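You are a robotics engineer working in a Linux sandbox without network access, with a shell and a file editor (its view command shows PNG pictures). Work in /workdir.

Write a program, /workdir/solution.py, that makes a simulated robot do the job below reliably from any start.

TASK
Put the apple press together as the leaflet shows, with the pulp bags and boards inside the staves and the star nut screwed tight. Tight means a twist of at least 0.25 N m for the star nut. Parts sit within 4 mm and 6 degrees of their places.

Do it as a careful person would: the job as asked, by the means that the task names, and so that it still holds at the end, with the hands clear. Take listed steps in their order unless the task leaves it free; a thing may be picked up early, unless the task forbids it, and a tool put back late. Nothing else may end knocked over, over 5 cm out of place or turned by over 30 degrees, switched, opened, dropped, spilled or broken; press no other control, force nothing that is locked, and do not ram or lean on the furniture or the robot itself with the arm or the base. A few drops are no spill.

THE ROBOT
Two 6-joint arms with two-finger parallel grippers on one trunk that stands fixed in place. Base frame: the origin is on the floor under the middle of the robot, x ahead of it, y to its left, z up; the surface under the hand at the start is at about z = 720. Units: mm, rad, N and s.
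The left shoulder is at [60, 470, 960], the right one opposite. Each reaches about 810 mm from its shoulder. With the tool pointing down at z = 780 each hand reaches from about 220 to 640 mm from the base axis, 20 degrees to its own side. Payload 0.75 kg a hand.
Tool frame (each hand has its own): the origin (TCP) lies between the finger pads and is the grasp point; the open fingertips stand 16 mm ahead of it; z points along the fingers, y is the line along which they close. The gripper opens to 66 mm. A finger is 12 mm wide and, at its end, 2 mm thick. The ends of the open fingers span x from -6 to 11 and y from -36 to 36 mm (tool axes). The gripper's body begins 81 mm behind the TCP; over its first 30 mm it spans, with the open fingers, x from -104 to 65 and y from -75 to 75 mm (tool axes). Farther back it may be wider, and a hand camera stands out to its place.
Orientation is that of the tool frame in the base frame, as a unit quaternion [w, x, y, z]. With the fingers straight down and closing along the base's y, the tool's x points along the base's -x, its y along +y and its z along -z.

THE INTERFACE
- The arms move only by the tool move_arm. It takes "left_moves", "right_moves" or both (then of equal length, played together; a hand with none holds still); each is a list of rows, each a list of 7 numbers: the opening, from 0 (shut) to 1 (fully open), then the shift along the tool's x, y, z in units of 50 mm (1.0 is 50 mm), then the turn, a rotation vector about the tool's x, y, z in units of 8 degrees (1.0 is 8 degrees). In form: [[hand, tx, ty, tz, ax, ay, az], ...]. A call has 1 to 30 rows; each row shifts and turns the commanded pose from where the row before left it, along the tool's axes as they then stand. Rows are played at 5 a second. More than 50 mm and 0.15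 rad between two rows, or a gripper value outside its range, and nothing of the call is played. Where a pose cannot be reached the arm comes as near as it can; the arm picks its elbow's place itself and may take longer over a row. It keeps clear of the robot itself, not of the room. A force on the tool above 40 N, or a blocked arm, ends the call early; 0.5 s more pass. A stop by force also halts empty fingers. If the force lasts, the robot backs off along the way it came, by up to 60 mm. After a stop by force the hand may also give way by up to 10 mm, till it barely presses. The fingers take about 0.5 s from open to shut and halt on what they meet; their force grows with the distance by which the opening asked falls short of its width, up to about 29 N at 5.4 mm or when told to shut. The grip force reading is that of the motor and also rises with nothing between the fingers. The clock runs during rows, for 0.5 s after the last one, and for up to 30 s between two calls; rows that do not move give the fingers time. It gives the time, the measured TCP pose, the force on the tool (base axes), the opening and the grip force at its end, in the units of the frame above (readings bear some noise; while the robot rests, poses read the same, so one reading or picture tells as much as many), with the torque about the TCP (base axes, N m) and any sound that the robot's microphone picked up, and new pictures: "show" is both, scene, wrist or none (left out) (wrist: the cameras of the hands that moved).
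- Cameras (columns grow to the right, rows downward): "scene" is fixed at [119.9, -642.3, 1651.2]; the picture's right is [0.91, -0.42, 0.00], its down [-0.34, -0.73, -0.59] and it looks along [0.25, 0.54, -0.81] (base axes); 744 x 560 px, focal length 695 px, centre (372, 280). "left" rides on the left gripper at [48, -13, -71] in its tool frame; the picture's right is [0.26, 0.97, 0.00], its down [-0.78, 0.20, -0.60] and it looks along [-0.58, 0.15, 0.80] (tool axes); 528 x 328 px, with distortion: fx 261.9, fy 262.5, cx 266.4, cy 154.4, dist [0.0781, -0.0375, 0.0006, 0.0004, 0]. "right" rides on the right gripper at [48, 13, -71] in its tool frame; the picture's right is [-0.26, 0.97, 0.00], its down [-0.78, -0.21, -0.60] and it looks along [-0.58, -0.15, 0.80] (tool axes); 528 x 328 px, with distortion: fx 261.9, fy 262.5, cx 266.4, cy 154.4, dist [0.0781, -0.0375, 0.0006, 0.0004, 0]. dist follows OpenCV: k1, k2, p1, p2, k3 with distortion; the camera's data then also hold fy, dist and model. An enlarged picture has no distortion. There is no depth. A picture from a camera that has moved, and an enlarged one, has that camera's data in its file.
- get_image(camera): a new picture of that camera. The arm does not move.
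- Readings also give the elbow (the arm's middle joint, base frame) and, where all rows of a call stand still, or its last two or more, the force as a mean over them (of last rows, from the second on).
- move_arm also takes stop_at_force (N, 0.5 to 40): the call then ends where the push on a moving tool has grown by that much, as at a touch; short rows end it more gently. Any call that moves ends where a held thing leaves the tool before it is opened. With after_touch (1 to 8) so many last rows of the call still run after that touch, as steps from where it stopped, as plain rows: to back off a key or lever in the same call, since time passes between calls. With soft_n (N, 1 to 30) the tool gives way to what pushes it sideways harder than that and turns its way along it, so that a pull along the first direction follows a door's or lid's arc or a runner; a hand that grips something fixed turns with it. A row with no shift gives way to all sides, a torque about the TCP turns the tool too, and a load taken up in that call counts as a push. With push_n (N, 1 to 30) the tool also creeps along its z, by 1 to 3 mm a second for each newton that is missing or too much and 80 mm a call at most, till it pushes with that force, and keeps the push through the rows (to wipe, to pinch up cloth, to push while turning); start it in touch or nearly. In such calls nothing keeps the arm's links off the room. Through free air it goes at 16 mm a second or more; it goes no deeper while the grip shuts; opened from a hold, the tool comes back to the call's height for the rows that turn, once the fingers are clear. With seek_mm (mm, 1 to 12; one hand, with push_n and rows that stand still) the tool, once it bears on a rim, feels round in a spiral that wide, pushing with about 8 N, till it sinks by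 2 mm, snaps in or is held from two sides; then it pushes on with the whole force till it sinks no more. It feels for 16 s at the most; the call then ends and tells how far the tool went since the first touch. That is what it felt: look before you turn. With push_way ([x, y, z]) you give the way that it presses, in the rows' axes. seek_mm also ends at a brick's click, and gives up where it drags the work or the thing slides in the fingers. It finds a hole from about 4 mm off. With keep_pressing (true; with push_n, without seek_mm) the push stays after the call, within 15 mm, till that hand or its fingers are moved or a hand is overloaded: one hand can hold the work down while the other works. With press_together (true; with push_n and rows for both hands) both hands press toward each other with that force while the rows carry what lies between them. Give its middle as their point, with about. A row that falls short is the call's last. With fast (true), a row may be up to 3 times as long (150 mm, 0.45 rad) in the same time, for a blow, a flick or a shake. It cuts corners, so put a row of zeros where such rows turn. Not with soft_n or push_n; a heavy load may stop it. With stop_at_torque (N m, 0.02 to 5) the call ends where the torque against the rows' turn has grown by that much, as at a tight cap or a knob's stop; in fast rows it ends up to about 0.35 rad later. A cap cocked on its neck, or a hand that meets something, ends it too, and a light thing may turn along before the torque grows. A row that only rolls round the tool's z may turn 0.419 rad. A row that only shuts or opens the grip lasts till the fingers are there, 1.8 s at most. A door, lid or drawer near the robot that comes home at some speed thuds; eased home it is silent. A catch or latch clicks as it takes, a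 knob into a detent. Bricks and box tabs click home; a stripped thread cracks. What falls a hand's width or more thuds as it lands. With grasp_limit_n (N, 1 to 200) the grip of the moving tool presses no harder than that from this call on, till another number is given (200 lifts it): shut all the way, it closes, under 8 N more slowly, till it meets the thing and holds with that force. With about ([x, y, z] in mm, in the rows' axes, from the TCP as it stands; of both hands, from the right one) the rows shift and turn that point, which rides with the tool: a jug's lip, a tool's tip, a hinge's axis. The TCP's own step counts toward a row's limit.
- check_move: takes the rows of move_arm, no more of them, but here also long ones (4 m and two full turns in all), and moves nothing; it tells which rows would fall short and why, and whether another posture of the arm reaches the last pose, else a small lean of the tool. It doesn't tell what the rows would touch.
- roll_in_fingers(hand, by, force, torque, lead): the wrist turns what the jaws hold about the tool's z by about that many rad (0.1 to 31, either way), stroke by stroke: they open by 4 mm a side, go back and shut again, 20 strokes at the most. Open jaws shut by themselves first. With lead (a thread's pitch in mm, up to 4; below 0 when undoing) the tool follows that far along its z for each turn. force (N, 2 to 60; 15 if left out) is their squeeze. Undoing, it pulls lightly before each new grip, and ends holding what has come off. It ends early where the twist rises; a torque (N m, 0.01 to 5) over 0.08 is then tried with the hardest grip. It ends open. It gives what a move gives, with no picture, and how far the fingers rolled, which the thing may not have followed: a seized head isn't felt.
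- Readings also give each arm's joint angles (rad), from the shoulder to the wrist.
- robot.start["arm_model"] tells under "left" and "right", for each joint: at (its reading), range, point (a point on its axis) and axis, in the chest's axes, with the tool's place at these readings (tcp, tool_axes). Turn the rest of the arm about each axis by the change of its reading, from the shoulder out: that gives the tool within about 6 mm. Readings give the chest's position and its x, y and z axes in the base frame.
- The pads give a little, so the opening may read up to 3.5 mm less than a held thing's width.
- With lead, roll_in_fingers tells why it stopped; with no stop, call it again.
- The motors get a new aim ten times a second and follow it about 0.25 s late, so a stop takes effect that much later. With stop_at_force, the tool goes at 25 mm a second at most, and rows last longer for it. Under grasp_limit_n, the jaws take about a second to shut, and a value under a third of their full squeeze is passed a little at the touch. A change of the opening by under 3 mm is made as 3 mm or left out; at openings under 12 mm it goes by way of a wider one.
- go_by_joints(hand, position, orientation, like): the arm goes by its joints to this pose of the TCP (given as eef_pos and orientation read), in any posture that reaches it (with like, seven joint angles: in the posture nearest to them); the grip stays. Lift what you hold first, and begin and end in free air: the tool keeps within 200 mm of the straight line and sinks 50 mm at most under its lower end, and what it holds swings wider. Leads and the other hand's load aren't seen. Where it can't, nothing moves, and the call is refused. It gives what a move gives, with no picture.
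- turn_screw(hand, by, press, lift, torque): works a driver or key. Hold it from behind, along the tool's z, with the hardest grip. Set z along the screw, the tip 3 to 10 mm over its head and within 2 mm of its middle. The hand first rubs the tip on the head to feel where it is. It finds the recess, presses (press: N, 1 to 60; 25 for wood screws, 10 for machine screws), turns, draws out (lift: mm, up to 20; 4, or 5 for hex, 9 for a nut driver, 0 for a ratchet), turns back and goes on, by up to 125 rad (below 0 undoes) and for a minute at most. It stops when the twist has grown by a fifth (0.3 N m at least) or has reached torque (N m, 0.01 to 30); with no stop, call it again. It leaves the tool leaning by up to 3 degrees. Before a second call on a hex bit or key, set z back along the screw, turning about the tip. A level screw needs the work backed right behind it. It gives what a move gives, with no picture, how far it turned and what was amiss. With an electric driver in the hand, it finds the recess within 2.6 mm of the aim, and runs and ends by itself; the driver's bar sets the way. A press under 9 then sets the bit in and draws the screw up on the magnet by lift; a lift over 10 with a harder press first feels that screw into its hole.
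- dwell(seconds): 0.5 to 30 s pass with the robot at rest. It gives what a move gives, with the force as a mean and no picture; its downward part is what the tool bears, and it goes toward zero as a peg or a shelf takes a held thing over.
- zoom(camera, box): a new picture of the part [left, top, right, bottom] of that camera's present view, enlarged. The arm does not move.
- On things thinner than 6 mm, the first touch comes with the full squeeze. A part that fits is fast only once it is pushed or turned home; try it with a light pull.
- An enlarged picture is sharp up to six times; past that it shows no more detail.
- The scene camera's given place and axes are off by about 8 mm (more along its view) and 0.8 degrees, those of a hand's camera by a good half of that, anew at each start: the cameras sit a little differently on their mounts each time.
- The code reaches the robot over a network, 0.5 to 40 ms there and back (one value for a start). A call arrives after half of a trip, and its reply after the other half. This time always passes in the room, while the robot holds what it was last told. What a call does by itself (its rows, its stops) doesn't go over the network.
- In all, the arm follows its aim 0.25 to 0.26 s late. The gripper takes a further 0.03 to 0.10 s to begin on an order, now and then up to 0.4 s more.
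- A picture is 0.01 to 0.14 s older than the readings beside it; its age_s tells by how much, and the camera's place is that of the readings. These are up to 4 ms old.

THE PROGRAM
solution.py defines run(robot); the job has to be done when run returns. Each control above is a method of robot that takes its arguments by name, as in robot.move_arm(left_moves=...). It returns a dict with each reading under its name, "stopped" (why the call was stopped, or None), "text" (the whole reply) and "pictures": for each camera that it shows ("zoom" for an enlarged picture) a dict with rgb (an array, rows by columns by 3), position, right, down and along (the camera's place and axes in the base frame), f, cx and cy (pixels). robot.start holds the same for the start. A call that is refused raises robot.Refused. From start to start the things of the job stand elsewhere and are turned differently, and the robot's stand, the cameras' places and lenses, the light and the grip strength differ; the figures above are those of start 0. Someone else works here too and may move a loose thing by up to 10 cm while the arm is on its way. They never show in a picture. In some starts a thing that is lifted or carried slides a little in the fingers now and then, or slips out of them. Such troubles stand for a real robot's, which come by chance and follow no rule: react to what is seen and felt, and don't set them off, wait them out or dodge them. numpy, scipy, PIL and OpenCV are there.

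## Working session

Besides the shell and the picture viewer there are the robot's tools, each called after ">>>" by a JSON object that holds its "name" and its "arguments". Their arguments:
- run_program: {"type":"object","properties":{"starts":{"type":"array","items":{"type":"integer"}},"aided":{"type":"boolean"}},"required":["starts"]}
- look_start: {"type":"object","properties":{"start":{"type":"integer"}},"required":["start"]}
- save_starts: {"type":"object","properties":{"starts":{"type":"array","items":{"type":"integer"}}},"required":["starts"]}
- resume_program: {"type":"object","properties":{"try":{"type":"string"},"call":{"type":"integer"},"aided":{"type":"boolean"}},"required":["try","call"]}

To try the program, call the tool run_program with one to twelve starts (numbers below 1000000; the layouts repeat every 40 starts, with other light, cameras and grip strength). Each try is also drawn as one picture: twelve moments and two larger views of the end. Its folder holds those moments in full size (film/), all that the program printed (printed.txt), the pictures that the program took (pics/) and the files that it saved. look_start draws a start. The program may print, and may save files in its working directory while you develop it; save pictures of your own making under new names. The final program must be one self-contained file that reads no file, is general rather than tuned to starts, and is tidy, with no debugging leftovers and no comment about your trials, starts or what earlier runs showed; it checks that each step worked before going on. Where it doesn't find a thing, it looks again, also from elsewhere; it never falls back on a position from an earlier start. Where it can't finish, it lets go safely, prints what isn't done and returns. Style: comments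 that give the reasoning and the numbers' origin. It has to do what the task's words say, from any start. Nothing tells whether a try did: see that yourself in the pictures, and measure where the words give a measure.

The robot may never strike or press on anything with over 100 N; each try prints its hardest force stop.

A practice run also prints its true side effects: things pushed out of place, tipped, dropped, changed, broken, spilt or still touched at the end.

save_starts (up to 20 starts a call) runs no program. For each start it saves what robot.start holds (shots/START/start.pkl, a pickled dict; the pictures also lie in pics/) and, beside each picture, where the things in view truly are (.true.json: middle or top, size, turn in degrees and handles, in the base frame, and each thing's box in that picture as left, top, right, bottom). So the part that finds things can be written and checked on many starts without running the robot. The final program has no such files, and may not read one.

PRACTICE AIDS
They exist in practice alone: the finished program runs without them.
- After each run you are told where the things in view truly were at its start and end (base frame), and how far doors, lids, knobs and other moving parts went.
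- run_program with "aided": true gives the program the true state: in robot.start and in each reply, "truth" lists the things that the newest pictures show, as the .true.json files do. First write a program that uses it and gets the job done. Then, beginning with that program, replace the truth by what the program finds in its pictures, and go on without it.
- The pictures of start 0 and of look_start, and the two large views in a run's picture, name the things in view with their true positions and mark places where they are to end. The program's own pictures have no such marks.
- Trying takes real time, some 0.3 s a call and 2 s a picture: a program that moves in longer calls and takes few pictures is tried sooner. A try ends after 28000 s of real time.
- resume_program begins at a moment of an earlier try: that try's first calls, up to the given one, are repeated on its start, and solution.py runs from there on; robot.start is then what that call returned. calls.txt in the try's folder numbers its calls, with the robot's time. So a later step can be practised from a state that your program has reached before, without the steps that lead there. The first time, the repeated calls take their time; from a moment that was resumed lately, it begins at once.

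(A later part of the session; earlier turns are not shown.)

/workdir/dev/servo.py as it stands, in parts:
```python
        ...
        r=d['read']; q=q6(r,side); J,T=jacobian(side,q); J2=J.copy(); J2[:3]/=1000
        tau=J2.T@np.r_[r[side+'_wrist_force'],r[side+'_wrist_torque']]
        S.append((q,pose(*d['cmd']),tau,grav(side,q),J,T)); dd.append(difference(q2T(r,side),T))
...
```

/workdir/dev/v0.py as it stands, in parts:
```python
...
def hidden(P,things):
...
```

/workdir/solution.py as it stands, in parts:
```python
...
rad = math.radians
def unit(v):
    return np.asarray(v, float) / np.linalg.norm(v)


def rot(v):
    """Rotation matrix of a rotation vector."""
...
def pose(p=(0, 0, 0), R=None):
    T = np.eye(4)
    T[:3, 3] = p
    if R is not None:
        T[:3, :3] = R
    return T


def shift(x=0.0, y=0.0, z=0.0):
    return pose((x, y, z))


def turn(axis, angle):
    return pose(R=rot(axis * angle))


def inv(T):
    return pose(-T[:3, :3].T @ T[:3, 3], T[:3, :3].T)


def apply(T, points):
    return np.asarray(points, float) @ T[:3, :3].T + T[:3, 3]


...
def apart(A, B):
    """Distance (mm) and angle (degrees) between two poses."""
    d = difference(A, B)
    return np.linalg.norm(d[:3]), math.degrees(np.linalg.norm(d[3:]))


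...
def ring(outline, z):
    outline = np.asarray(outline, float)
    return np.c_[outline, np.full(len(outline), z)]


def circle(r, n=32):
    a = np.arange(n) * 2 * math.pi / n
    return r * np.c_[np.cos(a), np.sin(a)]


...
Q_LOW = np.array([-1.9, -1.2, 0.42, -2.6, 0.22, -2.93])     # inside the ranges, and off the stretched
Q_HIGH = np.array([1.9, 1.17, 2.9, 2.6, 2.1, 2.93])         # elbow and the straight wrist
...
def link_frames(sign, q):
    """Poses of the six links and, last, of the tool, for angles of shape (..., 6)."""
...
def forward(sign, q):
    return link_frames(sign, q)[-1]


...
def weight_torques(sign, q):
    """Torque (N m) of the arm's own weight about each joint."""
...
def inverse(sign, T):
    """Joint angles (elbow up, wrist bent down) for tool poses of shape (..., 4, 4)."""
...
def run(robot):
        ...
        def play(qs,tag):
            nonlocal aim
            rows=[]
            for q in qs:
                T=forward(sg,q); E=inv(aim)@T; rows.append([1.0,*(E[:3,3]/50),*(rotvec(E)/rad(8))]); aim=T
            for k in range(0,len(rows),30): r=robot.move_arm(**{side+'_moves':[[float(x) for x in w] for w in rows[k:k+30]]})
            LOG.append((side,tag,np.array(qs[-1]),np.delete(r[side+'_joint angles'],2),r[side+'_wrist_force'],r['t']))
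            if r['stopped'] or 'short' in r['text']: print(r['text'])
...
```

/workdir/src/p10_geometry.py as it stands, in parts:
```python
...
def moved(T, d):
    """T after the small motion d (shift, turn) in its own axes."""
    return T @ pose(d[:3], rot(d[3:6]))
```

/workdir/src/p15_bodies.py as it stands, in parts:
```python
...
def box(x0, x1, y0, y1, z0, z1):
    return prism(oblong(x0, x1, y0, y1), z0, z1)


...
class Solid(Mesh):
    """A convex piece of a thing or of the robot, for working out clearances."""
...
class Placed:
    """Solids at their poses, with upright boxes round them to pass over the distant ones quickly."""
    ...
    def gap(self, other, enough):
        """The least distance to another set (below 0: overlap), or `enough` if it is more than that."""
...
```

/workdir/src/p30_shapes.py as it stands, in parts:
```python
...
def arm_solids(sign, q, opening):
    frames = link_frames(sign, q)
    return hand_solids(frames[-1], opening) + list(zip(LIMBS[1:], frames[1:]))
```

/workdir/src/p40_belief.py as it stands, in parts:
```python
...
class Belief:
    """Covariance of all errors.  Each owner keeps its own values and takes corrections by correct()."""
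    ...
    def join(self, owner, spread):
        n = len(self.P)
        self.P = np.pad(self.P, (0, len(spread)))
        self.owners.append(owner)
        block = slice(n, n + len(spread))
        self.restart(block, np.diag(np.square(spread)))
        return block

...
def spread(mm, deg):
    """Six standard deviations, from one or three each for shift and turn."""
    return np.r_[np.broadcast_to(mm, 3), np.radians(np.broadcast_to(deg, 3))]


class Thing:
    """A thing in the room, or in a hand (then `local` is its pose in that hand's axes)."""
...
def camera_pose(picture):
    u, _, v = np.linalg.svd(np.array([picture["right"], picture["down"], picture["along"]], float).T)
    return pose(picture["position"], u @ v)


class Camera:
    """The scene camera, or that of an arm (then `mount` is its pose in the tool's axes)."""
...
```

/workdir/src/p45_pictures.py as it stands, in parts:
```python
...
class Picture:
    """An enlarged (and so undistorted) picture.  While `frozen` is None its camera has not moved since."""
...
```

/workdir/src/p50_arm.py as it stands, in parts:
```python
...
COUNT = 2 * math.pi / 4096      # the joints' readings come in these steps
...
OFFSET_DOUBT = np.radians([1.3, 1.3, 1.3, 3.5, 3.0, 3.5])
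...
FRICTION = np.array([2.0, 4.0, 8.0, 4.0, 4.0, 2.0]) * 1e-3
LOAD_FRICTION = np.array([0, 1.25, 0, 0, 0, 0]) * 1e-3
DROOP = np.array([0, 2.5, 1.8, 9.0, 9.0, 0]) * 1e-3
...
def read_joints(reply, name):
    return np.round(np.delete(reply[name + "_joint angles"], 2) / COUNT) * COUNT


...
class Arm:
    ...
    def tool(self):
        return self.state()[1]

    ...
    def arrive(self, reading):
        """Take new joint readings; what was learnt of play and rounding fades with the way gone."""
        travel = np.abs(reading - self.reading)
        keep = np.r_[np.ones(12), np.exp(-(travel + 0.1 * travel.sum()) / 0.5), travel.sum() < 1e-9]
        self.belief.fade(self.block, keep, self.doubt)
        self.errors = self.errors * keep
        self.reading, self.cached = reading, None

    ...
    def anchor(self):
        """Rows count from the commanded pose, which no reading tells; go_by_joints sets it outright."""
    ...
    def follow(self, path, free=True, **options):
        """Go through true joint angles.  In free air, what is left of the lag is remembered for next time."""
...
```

```bash
cd /workdir; cat > src/p60_cell.py <<'E'


# ------------------------------------------------------------ the work cell

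class Stuck(Exception):
    """A step could not be done; the text says which."""


TABLE_TOP = Solid(box(-400, 1400, -1200, 1200, TABLE - 100, TABLE))
STAND = Solid(box(-400, 150, -620, 620, 0, 835))            # what the arms are bolted to
# Till the things are found, all the room that they and the leaflet could fill is kept out of.
UNEXPLORED = [Solid(box(200, 1400, -800, 800, TABLE, TABLE + SPINDLE_TOP + 15)),
              Solid(box(580, 1400, -500, 500, TABLE, TABLE + 330))]
HOME = np.array([0.15, -0.35, 1.9, 0.0, 1.3, 0.0])          # drawn in over the stand, out of the other arm's way


def reachable(q, margin=0.0):
    return ((q > Q_LOW + margin) & (q < Q_HIGH - margin)).all(-1)


def effort(q0, q1):
    """About the seconds that a move between two postures takes."""
    return (np.abs(q1 - q0) * [2.5, 2.5, 2.0, 1.3, 1.3, 1.3]).max(-1)


class Cell:
    """The robot and what it believes to be around it: looking, and moving without touching anything."""

    def __init__(self, robot):
        self.robot, self.belief = robot, Belief()
        self.arms = [Arm(robot, self.belief, name) for name in ("left", "right")]
        self.scene = Camera(self.belief, "scene", robot.start["pictures"]["scene"])
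        self.things, self.unexplored = [], UNEXPLORED
        self.random = np.random.default_rng(0)

    def other(self, arm):
        return self.arms[arm is self.arms[0]]

    def add(self, kind, T, doubt):
        self.things.append(Thing(self.belief, kind, T, doubt))
        return self.things[-1]

    def all_of(self, kind):
        return [t for t in self.things if t.kind is kind]

    # Moving.

    def obstacles(self, arm, but=(), other_arm=True):
        """All that this arm and its load must not touch."""
        pairs = [(s, np.eye(4)) for s in [TABLE_TOP, STAND] + self.unexplored]
        for thing in self.things:
            if thing not in but and (thing.holder is None or (other_arm and thing.holder is not arm)):
                pairs += thing.solids()
        return Placed(pairs + (self.other(arm).solids() if other_arm else []))

    def moving(self, arm, q):
        solids = arm.solids(q)
        return Placed(solids + (arm.load.solids(solids[-5][1] @ arm.load.local) if arm.load else []))

    def route(self, arm, q0, q1, margin=18.0):
        """Postures that lead from q0 to q1 by straight, free legs: the quickest of some detours, or None."""
        obstacles = self.obstacles(arm)
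        gaps = [self.moving(arm, q).gap(obstacles, margin) for q in (q0, q1)]

        def free(a, b):
            n = int(effort(a, b) / 0.07) + 1
            for k in sorted(range(1, n + 1), key=lambda k: -(k & -k)):       # coarse to fine
                q = a + (b - a) * k / n
                # Where an end lies closer to something than the margin, the way may too, near that end.
                need = min([margin] + [g - 1.5 + 25 * effort(q, end) for g, end in zip(gaps, (q0, q1))])
                if self.moving(arm, q).gap(obstacles, margin) < need:
                    return False
            return True

        lift = np.array([0, -1, 0, 0, 0, 0])
        ways = [[]] + [[(q0 + q1) / 2 + h * lift] for h in (0.1, 0.2, 0.35, 0.5)]
        ways += [[q0 + h * lift, q1 + h * lift] for h in (0.1, 0.2, 0.35, 0.55)]
        ways += [[q0 + (q1 - q0) * s + self.random.normal(size=6) * [0.3, 0.25, 0.3, 0.4, 0.4, 0.4] + 0.2 * lift
                  for s in shares] for shares in [(0.5,), (0.1, 0.9)] * 40]
        ways = [[q0] + way + [q1] for way in ways if all(reachable(q) for q in way)]
        for way in sorted(ways, key=lambda w: sum(effort(a, b) + 0.5 for a, b in zip(w, w[1:]))):
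            if all(free(a, b) for a, b in zip(way, way[1:])):
                return way
        return None

    def path_to(self, arm, q, start=None):
        """Rows' worth of postures to q; the other arm draws back first if it is in the way."""
        start = arm.q if start is None else start
        way, other = self.route(arm, start, q), self.other(arm)
        if way is None and other.load is None and effort(other.q, HOME) > 0.2:
            self.go(other, HOME)
            way = self.route(arm, start, q)
        way = way or self.route(arm, start, q, 8.0)
        if way is None:
            raise Stuck(f"the {arm.name} arm finds no free way")
        return [p for a, b in zip(way, way[1:]) for p in arm.leg(a, b, 0.8 if arm.load else 1.0)]

    def go(self, arm, q):
        arm.follow(self.path_to(arm, q))

    # Looking.

    def robot_solids(self):
        solids = self.arms[0].solids() + self.arms[1].solids() + [(STAND, np.eye(4))]
        return solids + [(LIMBS[0], link_frames(a.sign, a.q)[0]) for a in self.arms]

    def bodies(self, but=()):
        return [(t.kind.mesh, t.T) for t in self.things if t not in but]

    def picture(self, camera, points=None, border=12.0):
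        """A new picture, enlarged (six times at most) to these points and `border` mm round them."""
        low, high = np.zeros(2), camera.size.astype(float)
        if points is not None:
            seen = apply(inv(camera.T), points)
            seen = seen[seen[:, 2] > 20]
            if len(seen):
                uv = seen[:, :2] / seen[:, 2:] * camera.f + camera.centre
                pad = border * camera.f / np.median(seen[:, 2])
                low, high = np.clip(uv.min(0) - pad, 0, high), np.clip(uv.max(0) + pad, 0, high)
        size = camera.size * np.clip(((high - low) / camera.size).max(), 1 / 6, 1)
        corner = np.clip((low + high - size) / 2, 0, camera.size - size)
        reply = self.robot.zoom(camera=camera.name, box=np.round(np.r_[corner, corner + size]).astype(int).tolist())
        return Picture(camera, reply["pictures"]["zoom"], self.robot_solids())

    def fit(self, thing, pictures):
        return Fit(thing, pictures, self.bodies(but=[thing]))

    def in_sight(self, T, camera, points, bodies):
        """The share of the points that this camera would see from pose T."""
        view = inv(T)
        seen = apply(view, points)
        uv = seen[:, :2] / np.maximum(seen[:, 2:], 1) * camera.f + camera.centre
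        inside = (seen[:, 2] > 40) & ((uv > 12) & (uv < camera.size - 12)).all(1)
        return np.mean(inside & ~hidden(seen, [(body, view @ at) for body, at in bodies]))

    def viewpoint(self, arm, points, distance, elevation=(35, 88), cost=None, share=0.8, but=(), avoid=None):
        """A free posture whose camera sees the points from within these distances (mm) and elevations (deg)."""
        n, camera = 1500, arm.camera
        azimuth, up = self.random.uniform(-math.pi, math.pi, n), np.radians(self.random.uniform(*elevation, n))
        along = -np.c_[np.cos(up) * np.cos(azimuth), np.cos(up) * np.sin(azimuth), np.sin(up)]
        right = np.cross(along, self.random.normal(size=(n, 3)))
        right /= np.linalg.norm(right, axis=1, keepdims=True)
        T = np.tile(np.eye(4), (n, 1, 1))
        T[:, :3, :3] = np.stack([right, np.cross(along, right), along], 2)
        T[:, :3, 3] = np.mean(points, 0) - along * self.random.uniform(*distance, (n, 1))
        # The fingers stand in the picture's lower part, so the points are put above its middle.
        T = T @ turn(X, rad(-6 if arm.width > 50 else -21))
        q = inverse(arm.sign, T @ inv(camera.mount))
        T, q = T[reachable(q, 0.1)], q[reachable(q, 0.1)]
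        costs = effort(arm.q, q) + (cost(T, q) if cost else 0)
        obstacles = self.obstacles(arm)
        bodies = self.bodies(but) + self.other(arm).solids()
        for k in np.argsort(costs)[:150]:
            solids = self.moving(arm, q[k])
            if (solids.gap(obstacles, 25) >= 25 and (avoid is None or solids.gap(avoid, 25) >= 25)
                    and self.in_sight(T[k], camera, points, bodies + solids.pairs[:2]) >= share):
                return q[k]
        return None
E
cat > dev/build.py <<'E'
import sys,glob
src=''.join(open(f).read() for f in sorted(glob.glob('/workdir/src/p*.py')))
for t in sys.argv[1:]: src+='\n\n'+open(t).read()
open('/workdir/solution.py','w').write(src); compile(src,'solution.py','exec'); print(src.count('\n'),'lines')
E
cat > dev/t_survey.py <<'E'
import pickle,time,traceback
def run(robot):
    t0=time.time(); cell=Cell(robot); REC=[]
    def shot(cam,tag,pts=None):
        p=cell.picture(cam,pts)
        REC.append(dict(tag=tag,cam=cam.name,data=dict(rgb=p.rgb,f=p.given_f,cx=p.centre[0]+.5,cy=p.centre[1]+.5),q=[a.reading for a in cell.arms],w=[a.width for a in cell.arms])); return p
    truth=robot.start['truth']
    try:
        for a in cell.arms: a.anchor()
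        for a in sorted(cell.arms,key=lambda a:abs(a.tool[1,3])): cell.go(a,HOME)
        r=robot.get_image(camera='scene'); truth=r['truth']; print([t for t in truth if 'pan' in str(t)][:1])
        tp=[t for t in truth if 'pan' in t['name']][0]; P=shift(*tp['centre'][:2],720)@turn(Z,rad(tp['yaw']))@shift(0,11)
        shot(cell.scene,'scene'); shot(cell.scene,'scenez',np.array([[x,y,z] for x in(250,680) for y in(-550,500) for z in(720,850)]))
        rim=apply(P,np.r_[ring(circle(92,8),46),[[0,0,180]]]); shot(cell.scene,'scenepan',rim)
        for a in cell.arms:
            s=-a.sign; done=[]
            q=cell.viewpoint(a,np.array([[420,s*30,760]]),(380,430),(62,88)); cell.go(a,q); shot(a.camera,'first'); done.append(q)
            for k in range(5):
                q=cell.viewpoint(a,rim,(240,360),(35,85),lambda T,q:-2.5*np.min([np.linalg.norm((q-d)*[2,2,2,1,1.5,0.7],axis=1) for d in done],0).clip(0,1.5),0.75)
                if q is None: print('no view'); continue
                cell.go(a,q); shot(a.camera,'pan',rim); done.append(q); print(a.name,q.round(2),((a.goal-a.reading)*1e3).round(1),a.reply['t'])
            for x,y in ((380,200),(560,260),(520,430),(340,400)):
                q=cell.viewpoint(a,np.array([[x,s*y,740]]),(320,380),(62,88))
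                if q is None: print('no view'); continue
                cell.go(a,q); shot(a.camera,'side')
            cell.go(a,HOME)
    except Exception: traceback.print_exc()
    pickle.dump(dict(start=robot.start,truth=truth,rec=REC),open('rec.pkl','wb')); print('real',time.time()-t0,time.process_time())
E
python dev/build.py dev/t_survey.py; head -c 600 shots/0/pics/000_scene.true.json; cat > /tmp/a.py <<'E'
import pickle,time
exec(open('/workdir/solution.py').read())
np.set_printoptions(precision=2,suppress=True,linewidth=200)
class R: pass
r=R(); r.start=pickle.load(open('/workdir/shots/0/start.pkl','rb'))
c=Cell(r); a=c.arms[0]; print(forward(-1,HOME)); print(a.camera.mount)
t=time.time(); print(c.route(a,a.q,HOME),time.time()-t)
t=time.time(); q=c.viewpoint(a,np.array([[420,30,760]]),(380,430),(62,88)); print(q,time.time()-t,forward(-1,q))
E
python /tmp/a.py
```

```text
1142 lines
{"time_s": 0.0, "things": [{"name": "apple press pan", "centre": [442.0, -40.0, 810.0], "size": [185.0, 207.0, 180.0], "yaw": -90.0, "tilt": 0, "foot_top_z": [720.0, 900.0], "box": [333, 213, 456, 311]}, {"name": "oak stave", "centre": [329.0, 339.0, 789.0], "size": [22.0, 10.0, 120.0], "yaw": -88.0, "tilt": 0, "foot_top_z": [729.0, 849.0], "box": [236, 99, 251, 146]}, {"name": "oak stave", "centre": [330.0, 295.0, 789.0], "size": [22.0, 10.0, 120.0], "yaw": -88.0, "tilt": 0, "foot_top_z": [729.0, 849.0], "box": [246, 117, 260, 160]}, {"name": "oak stave", "centre": [332.0, 251.0, 789.0], "siz[[  -0.95    0.15    0.28  366.93]
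 [   0.14    0.99   -0.04  423.61]
 [  -0.29    0.     -0.96 1077.2 ]
 [   0.      0.      0.      1.  ]]
[[  0.26  -0.77  -0.58  49.75]
 [  0.97   0.21   0.15 -12.35]
 [ -0.    -0.6    0.8  -70.97]
 [  0.     0.     0.     1.  ]]
[array([1.06, 0.34, 1.09, 0.  , 1.73, 1.06]), array([ 0.15, -0.35,  1.9 ,  0.  ,  1.3 ,  0.  ])] 0.008392095565795898
[1.05 0.35 1.15 0.12 1.5  1.1 ] 0.004076719284057617 [[  -1.     -0.05   -0.03  280.44]
 [  -0.05    0.98   -0.19   34.77]
 [   0.04   -0.19   -0.98 1047.85]
 [   0.      0.      0.      1.  ]]
```

```bash
cd /workdir; sed -i 's/HOME = np.array(\[0.15, -0.35, 1.9, 0.0, 1.3, 0.0\]) /HOME = np.array([0.0, -0.65, 2.1, 0.0, 1.45, 0.0])  /' src/p60_cell.py; python dev/build.py dev/t_survey.py; python /tmp/a.py | head -4
```

```text
1142 lines
[[  -0.97    0.      0.24  271.44]
 [   0.      1.      0.    470.  ]
 [  -0.24    0.     -0.97 1077.11]
 [   0.      0.      0.      1.  ]]
```

>>> {"name": "run_program", "arguments": {"starts": [0,1], "aided": true}}

```text
start 0: the program ran to its end; ended at 1 s after 1 calls; force stops 0; side effects: none; picture: runs/012_start0/film.png
truly, at the start (base frame, mm): apple press pan middle [442.0, -40.0, 810.0], turned -90.0 degrees; oak stave middle [329.0, 339.0, 789.0], turned -88.0 degrees; oak stave middle [330.0, 295.0, 789.0], turned -88.0 degrees; oak stave middle [332.0, 251.0, 789.0], turned -88.0 degrees; oak stave middle [334.0, 207.0, 789.0], turned -88.0 degrees; oak stave middle [335.0, 163.0, 789.0], turned -88.0 degrees; oak stave middle [337.0, 119.0, 789.0], turned -88.0 degrees; oak stave middle [391.0, 341.0, 789.0], turned -88.0 degrees; oak stave middle [392.0, 297.0, 789.0], turned -88.0 degrees; oak stave middle [394.0, 253.0, 789.0], turned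 -88.0 degrees; oak stave middle [396.0, 209.0, 789.0], turned -88.0 degrees; oak stave middle [397.0, 165.0, 789.0], turned -88.0 degrees; oak stave middle [399.0, 121.0, 789.0], turned -88.0 degrees; basket hoop middle [513.0, 311.0, 751.0], turned 115.0 degrees; pulp bag middle [328.0, -243.0, 771.0], turned -90.0 degrees; half-round pressing board middle [521.0, -243.0, 737.0], turned -90.0 degrees
truly, at the end (base frame, mm): apple press pan middle [442.0, -40.0, 810.0], turned -90.0 degrees; oak stave middle [329.0, 339.0, 789.0], turned -88.0 degrees; oak stave middle [330.0, 295.0, 789.0], turned -88.0 degrees; oak stave middle [332.0, 251.0, 789.0], turned -88.0 degrees; oak stave middle [334.0, 207.0, 789.0], turned -88.0 degrees; oak stave middle [335.0, 163.0, 789.0], turned -88.0 degrees; oak stave middle [337.0, 119.0, 789.0], turned -88.0 degrees; oak stave middle [391.0, 341.0, 789.0], turned -88.0 degrees; oak stave middle [392.0, 297.0, 789.0], turned -88.0 degrees; oak stave middle [394.0, 253.0, 789.0], turned -88.0 degrees; oak stave middle [396.0, 209.0, 789.0], turned -88.0 degrees; oak stave middle [397.0, 165.0, 789.0], turned -88.0 degrees; oak stave middle [399.0, 121.0, 789.0], turned -88.0 degrees; basket hoop middle [513.0, 311.0, 751.0], turned 115.0 degrees; pulp bag middle [328.0, -243.0, 771.0], turned -90.0 degrees; half-round pressing board middle [521.0, -243.0, 737.0], turned -90.0 degrees
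Traceback (most recent call last):
  File "solution.py", line 1123, in run
    for a in cell.arms: a.anchor()
                        ~~~~~~~~^^
  File "solution.py", line 872, in anchor
    self.take(self.robot.go_by_joints(hand=self.name, position=T[:3, 3].tolist(), orientation=[w, x, y, z],
    ~~~~~~~~~^^^^^^^^^^^^^^^^^^^^^^^^^^^^^^^^^^^^^^^^^^^^^^^^^^^^^^^^^^^^^^^^^^^^^^^^^^^^^^^^^^^^^^^^^^^^^^
  File "solution.py", line 864, in take
    self.arrive(read_joints(reply, self.name))
    ~~~~~~~~~~~^^^^^^^^^^^^^^^^^^^^^^^^^^^^^^^
  File "solution.py", line 848, in arrive
    self.belief.fade(self.block, keep, self.doubt)
    ~~~~~~~~~~~~~~~~^^^^^^^^^^^^^^^^^^^^^^^^^^^^^^
  File "solution.py", line 447, in fade
    self.P[block, :] *= keep[:, None]
ValueError: operands could not be broadcast together with shapes (24,69) (19,1) (24,69) 
real 0.4913363456726074 0.59560183

start 1: the program ran to its end; ended at 1 s after 1 calls; force stops 0; side effects: none; picture: runs/012_start1/film.png
truly, at the start (base frame, mm): apple press pan middle [526.0, 7.0, 810.0], turned -86.0 degrees; oak stave middle [395.0, 393.0, 789.0], turned -89.0 degrees; oak stave middle [396.0, 349.0, 789.0], turned -89.0 degrees; oak stave middle [396.0, 305.0, 789.0], turned -89.0 degrees; oak stave middle [397.0, 261.0, 789.0], turned -89.0 degrees; oak stave middle [398.0, 217.0, 789.0], turned -89.0 degrees; oak stave middle [398.0, 173.0, 789.0], turned -89.0 degrees; oak stave middle [457.0, 394.0, 789.0], turned -89.0 degrees; oak stave middle [458.0, 350.0, 789.0], turned -89.0 degrees; oak stave middle [458.0, 306.0, 789.0], turned -89.0 degrees; oak stave middle [459.0, 262.0, 789.0], turned -89.0 degrees; oak stave middle [460.0, 218.0, 789.0], turned -89.0 degrees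; oak stave middle [460.0, 174.0, 789.0], turned -89.0 degrees; basket hoop middle [568.0, 348.0, 751.0], turned 94.0 degrees; pulp bag middle [349.0, -199.0, 771.0], turned -55.0 degrees; half-round pressing board middle [571.0, -193.0, 737.0], turned -90.0 degrees
truly, at the end (base frame, mm): apple press pan middle [526.0, 7.0, 810.0], turned -86.0 degrees; oak stave middle [395.0, 393.0, 789.0], turned -89.0 degrees; oak stave middle [396.0, 349.0, 789.0], turned -89.0 degrees; oak stave middle [396.0, 305.0, 789.0], turned -89.0 degrees; oak stave middle [397.0, 261.0, 789.0], turned -89.0 degrees; oak stave middle [398.0, 217.0, 789.0], turned -89.0 degrees; oak stave middle [398.0, 173.0, 789.0], turned -89.0 degrees; oak stave middle [457.0, 394.0, 789.0], turned -89.0 degrees; oak stave middle [458.0, 350.0, 789.0], turned -89.0 degrees; oak stave middle [458.0, 306.0, 789.0], turned -89.0 degrees; oak stave middle [459.0, 262.0, 789.0], turned -89.0 degrees; oak stave middle [460.0, 218.0, 789.0], turned -89.0 degrees; oak stave middle [460.0, 174.0, 789.0], turned -89.0 degrees; basket hoop middle [568.0, 348.0, 751.0], turned 94.0 degrees; pulp bag middle [349.0, -199.0, 771.0], turned -55.0 degrees; half-round pressing board middle [571.0, -193.0, 737.0], turned -90.0 degrees
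Traceback (most recent call last):
  File "solution.py", line 1123, in run
    for a in cell.arms: a.anchor()
                        ~~~~~~~~^^
  File "solution.py", line 872, in anchor
    self.take(self.robot.go_by_joints(hand=self.name, position=T[:3, 3].tolist(), orientation=[w, x, y, z],
    ~~~~~~~~~^^^^^^^^^^^^^^^^^^^^^^^^^^^^^^^^^^^^^^^^^^^^^^^^^^^^^^^^^^^^^^^^^^^^^^^^^^^^^^^^^^^^^^^^^^^^^^
  File "solution.py", line 864, in take
    self.arrive(read_joints(reply, self.name))
    ~~~~~~~~~~~^^^^^^^^^^^^^^^^^^^^^^^^^^^^^^^
  File "solution.py", line 848, in arrive
    self.belief.fade(self.block, keep, self.doubt)
    ~~~~~~~~~~~~~~~~^^^^^^^^^^^^^^^^^^^^^^^^^^^^^^
  File "solution.py", line 447, in fade
    self.P[block, :] *= keep[:, None]
ValueError: operands could not be broadcast together with shapes (24,69) (19,1) (24,69) 
real 0.48529505729675293 0.57473638
```

```bash
cd /workdir; python - <<'E'
s=open('src/p50_arm.py').read()
s=s.replace("/ 0.5), travel.sum() < 1e-9]","/ 0.5), [travel.sum() < 1e-9] * 6]"); open('src/p50_arm.py','w').write(s)
E
cat > dev/mock.py <<'E'
# offline stand-in for the robot: kinematics with lag and offsets, flat-shaded pictures, things stick to shut fingers
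import pickle,json,time
COL=dict(red=(165,25,35),oak=(175,120,55),cream=(215,205,160),walnut=(105,65,38),grey=(130,132,138),black=(42,42,48),white=(240,240,240),yellow=(170,160,40),wood=(195,150,95))
class Refused(Exception): pass
class Mock:
    Refused=Refused
    def __init__(s,n,layout=None,seed=0,err=1.0):
        s.start=pickle.load(open(f'/workdir/shots/{n}/start.pkl','rb')); s.rng=np.random.default_rng(seed); s.t=0; s.calls=0; s.A={}; s.hits=[]
        s.tr=json.load(open(f'/workdir/shots/{n}/pics/000_scene.true.json'))['things']; s.start['truth']=s.tr
        for k in('left','right'):
            q=read_joints(s.start,k); sg=1 if k=='right' else -1
            s.A[k]=dict(sg=sg,q=q,cmd=forward(sg,q),w=66.,off=s.rng.normal(size=6)*OFFSET_DOUBT*.7*err,held=None,
                mount=moved(inv(forward(sg,q))@camera_pose(s.start['pictures'][k]),s.rng.normal(size=6)*spread(3,.4)*err))
        s.scene=moved(camera_pose(s.start['pictures']['scene']),s.rng.normal(size=6)*spread(6,.6)*err)
        s.things=[[k,T.copy()] for k,T in (layout or [])]
    def tool(s,k): a=s.A[k]; return forward(a['sg'],a['q']+a['off'])
    def reply(s,**kw):
        s.calls+=1; r=dict(stopped=None,text='',t=s.t,pictures={},truth=s.tr)
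        for k,a in s.A.items():
            r[k+'_joint angles']=np.insert(np.round(a['q']/COUNT)*COUNT,2,0).round(3).tolist(); r[k+'_width']=a['w']; r[k+'_wrist_force']=[0,0,0]; r[k+'_wrist_torque']=[0,0,0]; r[k+'_finger_force']=0
        r.update(kw); return r
    def servo(s,k):
        a=s.A[k]; qc=inverse(a['sg'],a['cmd'])
        if apart(forward(a['sg'],qc),a['cmd'])[0]>1: print('MOCK unreachable',k)
        g=weight_torques(a['sg'],qc); f=(FRICTION+LOAD_FRICTION*abs(g))*1.1; mid=qc+DROOP*g*1.1; a['q']=np.clip(a['q'],mid-f,mid+f)
        if a['held']: a['held'][0][1]=s.tool(k)@a['held'][1]
    def go_by_joints(s,hand,position,orientation,like=None):
        w,x,y,z=orientation; s.A[hand]['cmd']=pose(position,Rotation.from_quat([x,y,z,w]).as_matrix()); s.servo(hand); s.t+=1.5; return s.reply()
    def jaws(s,k,w):
        a=s.A[k]; T=s.tool(k)
        if a['held'] and w>a['w']+0.5: a['held']=None
        if w<a['w'] and not a['held']:
            for th in s.things:
                if th[0].name in('pan','rack','leaflet','mat','cloth'): continue
                ys=np.arange(-a['w']/2,a['w']/2,0.25); P=apply(inv(th[1])@T,np.c_[0*ys+3,ys,0*ys+11]); ins=np.zeros(len(ys),bool)
                for so in th[0].solids: ins|=((P@so.normals.T-(so.normals*so.quads[:,0]).sum(1))<0).all(1)
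                if ins.any() and np.ptp(ys[ins])>w:
                    for b in s.A.values():
                        if b['held'] and b['held'][0] is th: b['held']=None
                    th[1]=T@shift(y=-(ys[ins].min()+ys[ins].max())/2)@inv(T)@th[1]; a['held']=(th,inv(T)@th[1]); a['w']=np.ptp(ys[ins])-1; break
        if not a['held']: a['w']=w
    def move_arm(s,left_moves=None,right_moves=None,**kw):
        for k,rows in(('left',left_moves),('right',right_moves)):
            if rows is None: continue
            assert 1<=len(rows)<=30; json.dumps(rows); a=s.A[k]
            for r in rows:
                r=np.array(r); assert 0<=r[0]<=1 and np.linalg.norm(r[1:4])<=1.0001 and np.linalg.norm(r[4:])*rad(8)<=0.15,r
                a['cmd']=a['cmd']@pose(r[1:4]*50,rot(r[4:]*rad(8))); s.servo(k); s.jaws(k,r[0]*66); s.t+=.2
        s.t+=.5; return s.reply()
    def dwell(s,seconds): s.t+=seconds; return s.reply()
    def get_image(s,camera): return s.reply()
    def zoom(s,camera,box):
        json.dumps(box); p=s.start['pictures'][camera]; H,W=p['rgb'].shape[:2]; z=W/(box[2]-box[0]); f=p['f']*z; c=np.array([(p['cx']-box[0])*z,(p['cy']-box[1])*z])
        V=inv(s.scene if camera=='scene' else s.tool(camera)@s.A[camera]['mount']); S=2
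        B=[(k.mesh,T,COL[k.colour]) for k,T in s.things]+[(so,T,(25,25,28)) for a in s.A.values() for so,T in arm_solids(a['sg'],a['q']+a['off'],a['w']) if so is not CAMERA_HOUSING]
        zb=np.zeros((H*S,W*S),np.float32); im=np.zeros((H*S,W*S,3),np.uint8)+np.uint8([140,170,195]); L=unit([.3,.5,.8])
        for m,T,col in B:
            C=V@T; Q=apply(C,m.quads); N=m.normals@C[:3,:3].T; d=(N*Q[:,0]).sum(1); sh=.62+.38*(m.normals@T[:3,:3].T@L); U=(Q[...,:2]/np.maximum(Q[...,2:],1)*f+c)*S-.5
            lo=np.maximum(U.min(1),0).astype(int); hi=np.minimum(U.max(1)+1,[W*S,H*S]).astype(int)
            for i in np.flatnonzero((d<0)&(Q[...,2].min(1)>3)&(hi>lo).all(1)):
                (x0,y0),(x1,y1)=lo[i],hi[i]; k=np.zeros((y1-y0,x1-x0),np.uint8); cv2.fillConvexPoly(k,np.round((U[i]-lo[i])*16).astype(np.int32),1,8,4)
                iz=(N[i,0]*(((np.arange(x0,x1)+.5)/S-c[0])/f)[None]+N[i,1]*(((np.arange(y0,y1)+.5)/S-c[1])/f)[:,None]+N[i,2])/d[i]
                k=(k>0)&(iz>zb[y0:y1,x0:x1]); zb[y0:y1,x0:x1][k]=iz[k]; im[y0:y1,x0:x1][k]=np.array(col)*sh[i]
        im=(cv2.resize(im,(W,H),interpolation=cv2.INTER_AREA)+s.rng.normal(size=(H,W,3))*1.5).clip(0,255).astype(np.uint8)
        return s.reply(pictures=dict(zoom=dict(rgb=im,f=f,cx=c[0],cy=c[1])))
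E
cat > /tmp/a.py <<'E'
exec(open('/workdir/solution.py').read()); exec(open('/workdir/dev/mock.py').read())
import os; os.chdir('/tmp')
r=Mock(0,[(PAN,shift(453,-40,720)@turn(Z,rad(-90)))]); run(r); print(r.t,r.calls)
E
python dev/build.py dev/t_survey.py; python /tmp/a.py
```

```text
1142 lines
[{'name': 'apple press pan', 'centre': [442.0, -40.0, 810.0], 'size': [185.0, 207.0, 180.0], 'yaw': -90.0, 'tilt': 0, 'foot_top_z': [720.0, 900.0], 'box': [333, 213, 456, 311]}]
left [0.62 0.33 1.51 0.84 0.75 1.88] [ 0.7  0.1  0.4 -0.2  0.1 -0.3] 14.599999999999985
left [0.99 0.52 1.   0.11 1.09 2.08] [-0.8 -0.8 -0.4 -0.5 -0.1 -0.1] 16.89999999999998
left [ 1.21  0.78  0.69 -0.17  1.49  1.39] [-0.5 -0.3 -0.3 -0.  -0.4  0.3] 19.399999999999974
left [ 1.11  0.25  1.56 -0.13  1.08  0.41] [-0.2 -2.3 -0.  -0.4  0.3 -0.6] 21.899999999999967
left [ 1.17  0.63  0.99 -0.42  1.56 -0.3 ] [ 0.1  0.1 -0.5 -0.1  1.2 -0.6] 24.39999999999996
right [0.9  0.25 1.44 0.21 0.99 1.63] [-0.7  0.3 -0.4 -0.  -0.8  0.1] 39.700000000000024
right [ 1.21  0.61  0.95 -0.23  1.62  1.01] [-0.4 -0.9 -0.2 -1.   0.9  0.1] 42.60000000000006
right [0.81 0.3  1.32 0.12 1.51 0.03] [-0.1 -1.2  0.9 -0.2  0.5 -0.8] 44.900000000000084
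right [ 1.14  0.25  1.69 -0.8   1.1  -0.95] [-0.  -1.2  0.1 -0.5  0.3 -0.1] 48.80000000000013
right [ 0.83 -0.13  2.18 -0.83  0.37 -1.48] [-0.2  1.3  0.   0.  -0.5 -0.3] 50.70000000000015
real 1.7757601737976074 2.53678154
62.80000000000029 50
```

```bash
cd /workdir; sed -i "s/; print(\[t for t in truth if 'pan' in str(t)\]\[:1\])//; s/; print(a.name,q.round(2),((a.goal-a.reading)\*1e3).round(1),a.reply\['t'\])/; LAG.append(a.goal-a.reading)/; s/REC=\[\]$/REC=[]; LAG=[]/; s/print('real',/print((np.std(LAG,0)*1e3).round(1),'real',/" dev/t_survey.py; python dev/build.py dev/t_survey.py; python /tmp/a.py
```

```text
1142 lines
[0.4 1.  0.4 0.3 0.6 0.3] real 1.7185404300689697 2.416038199
62.80000000000029 50
```

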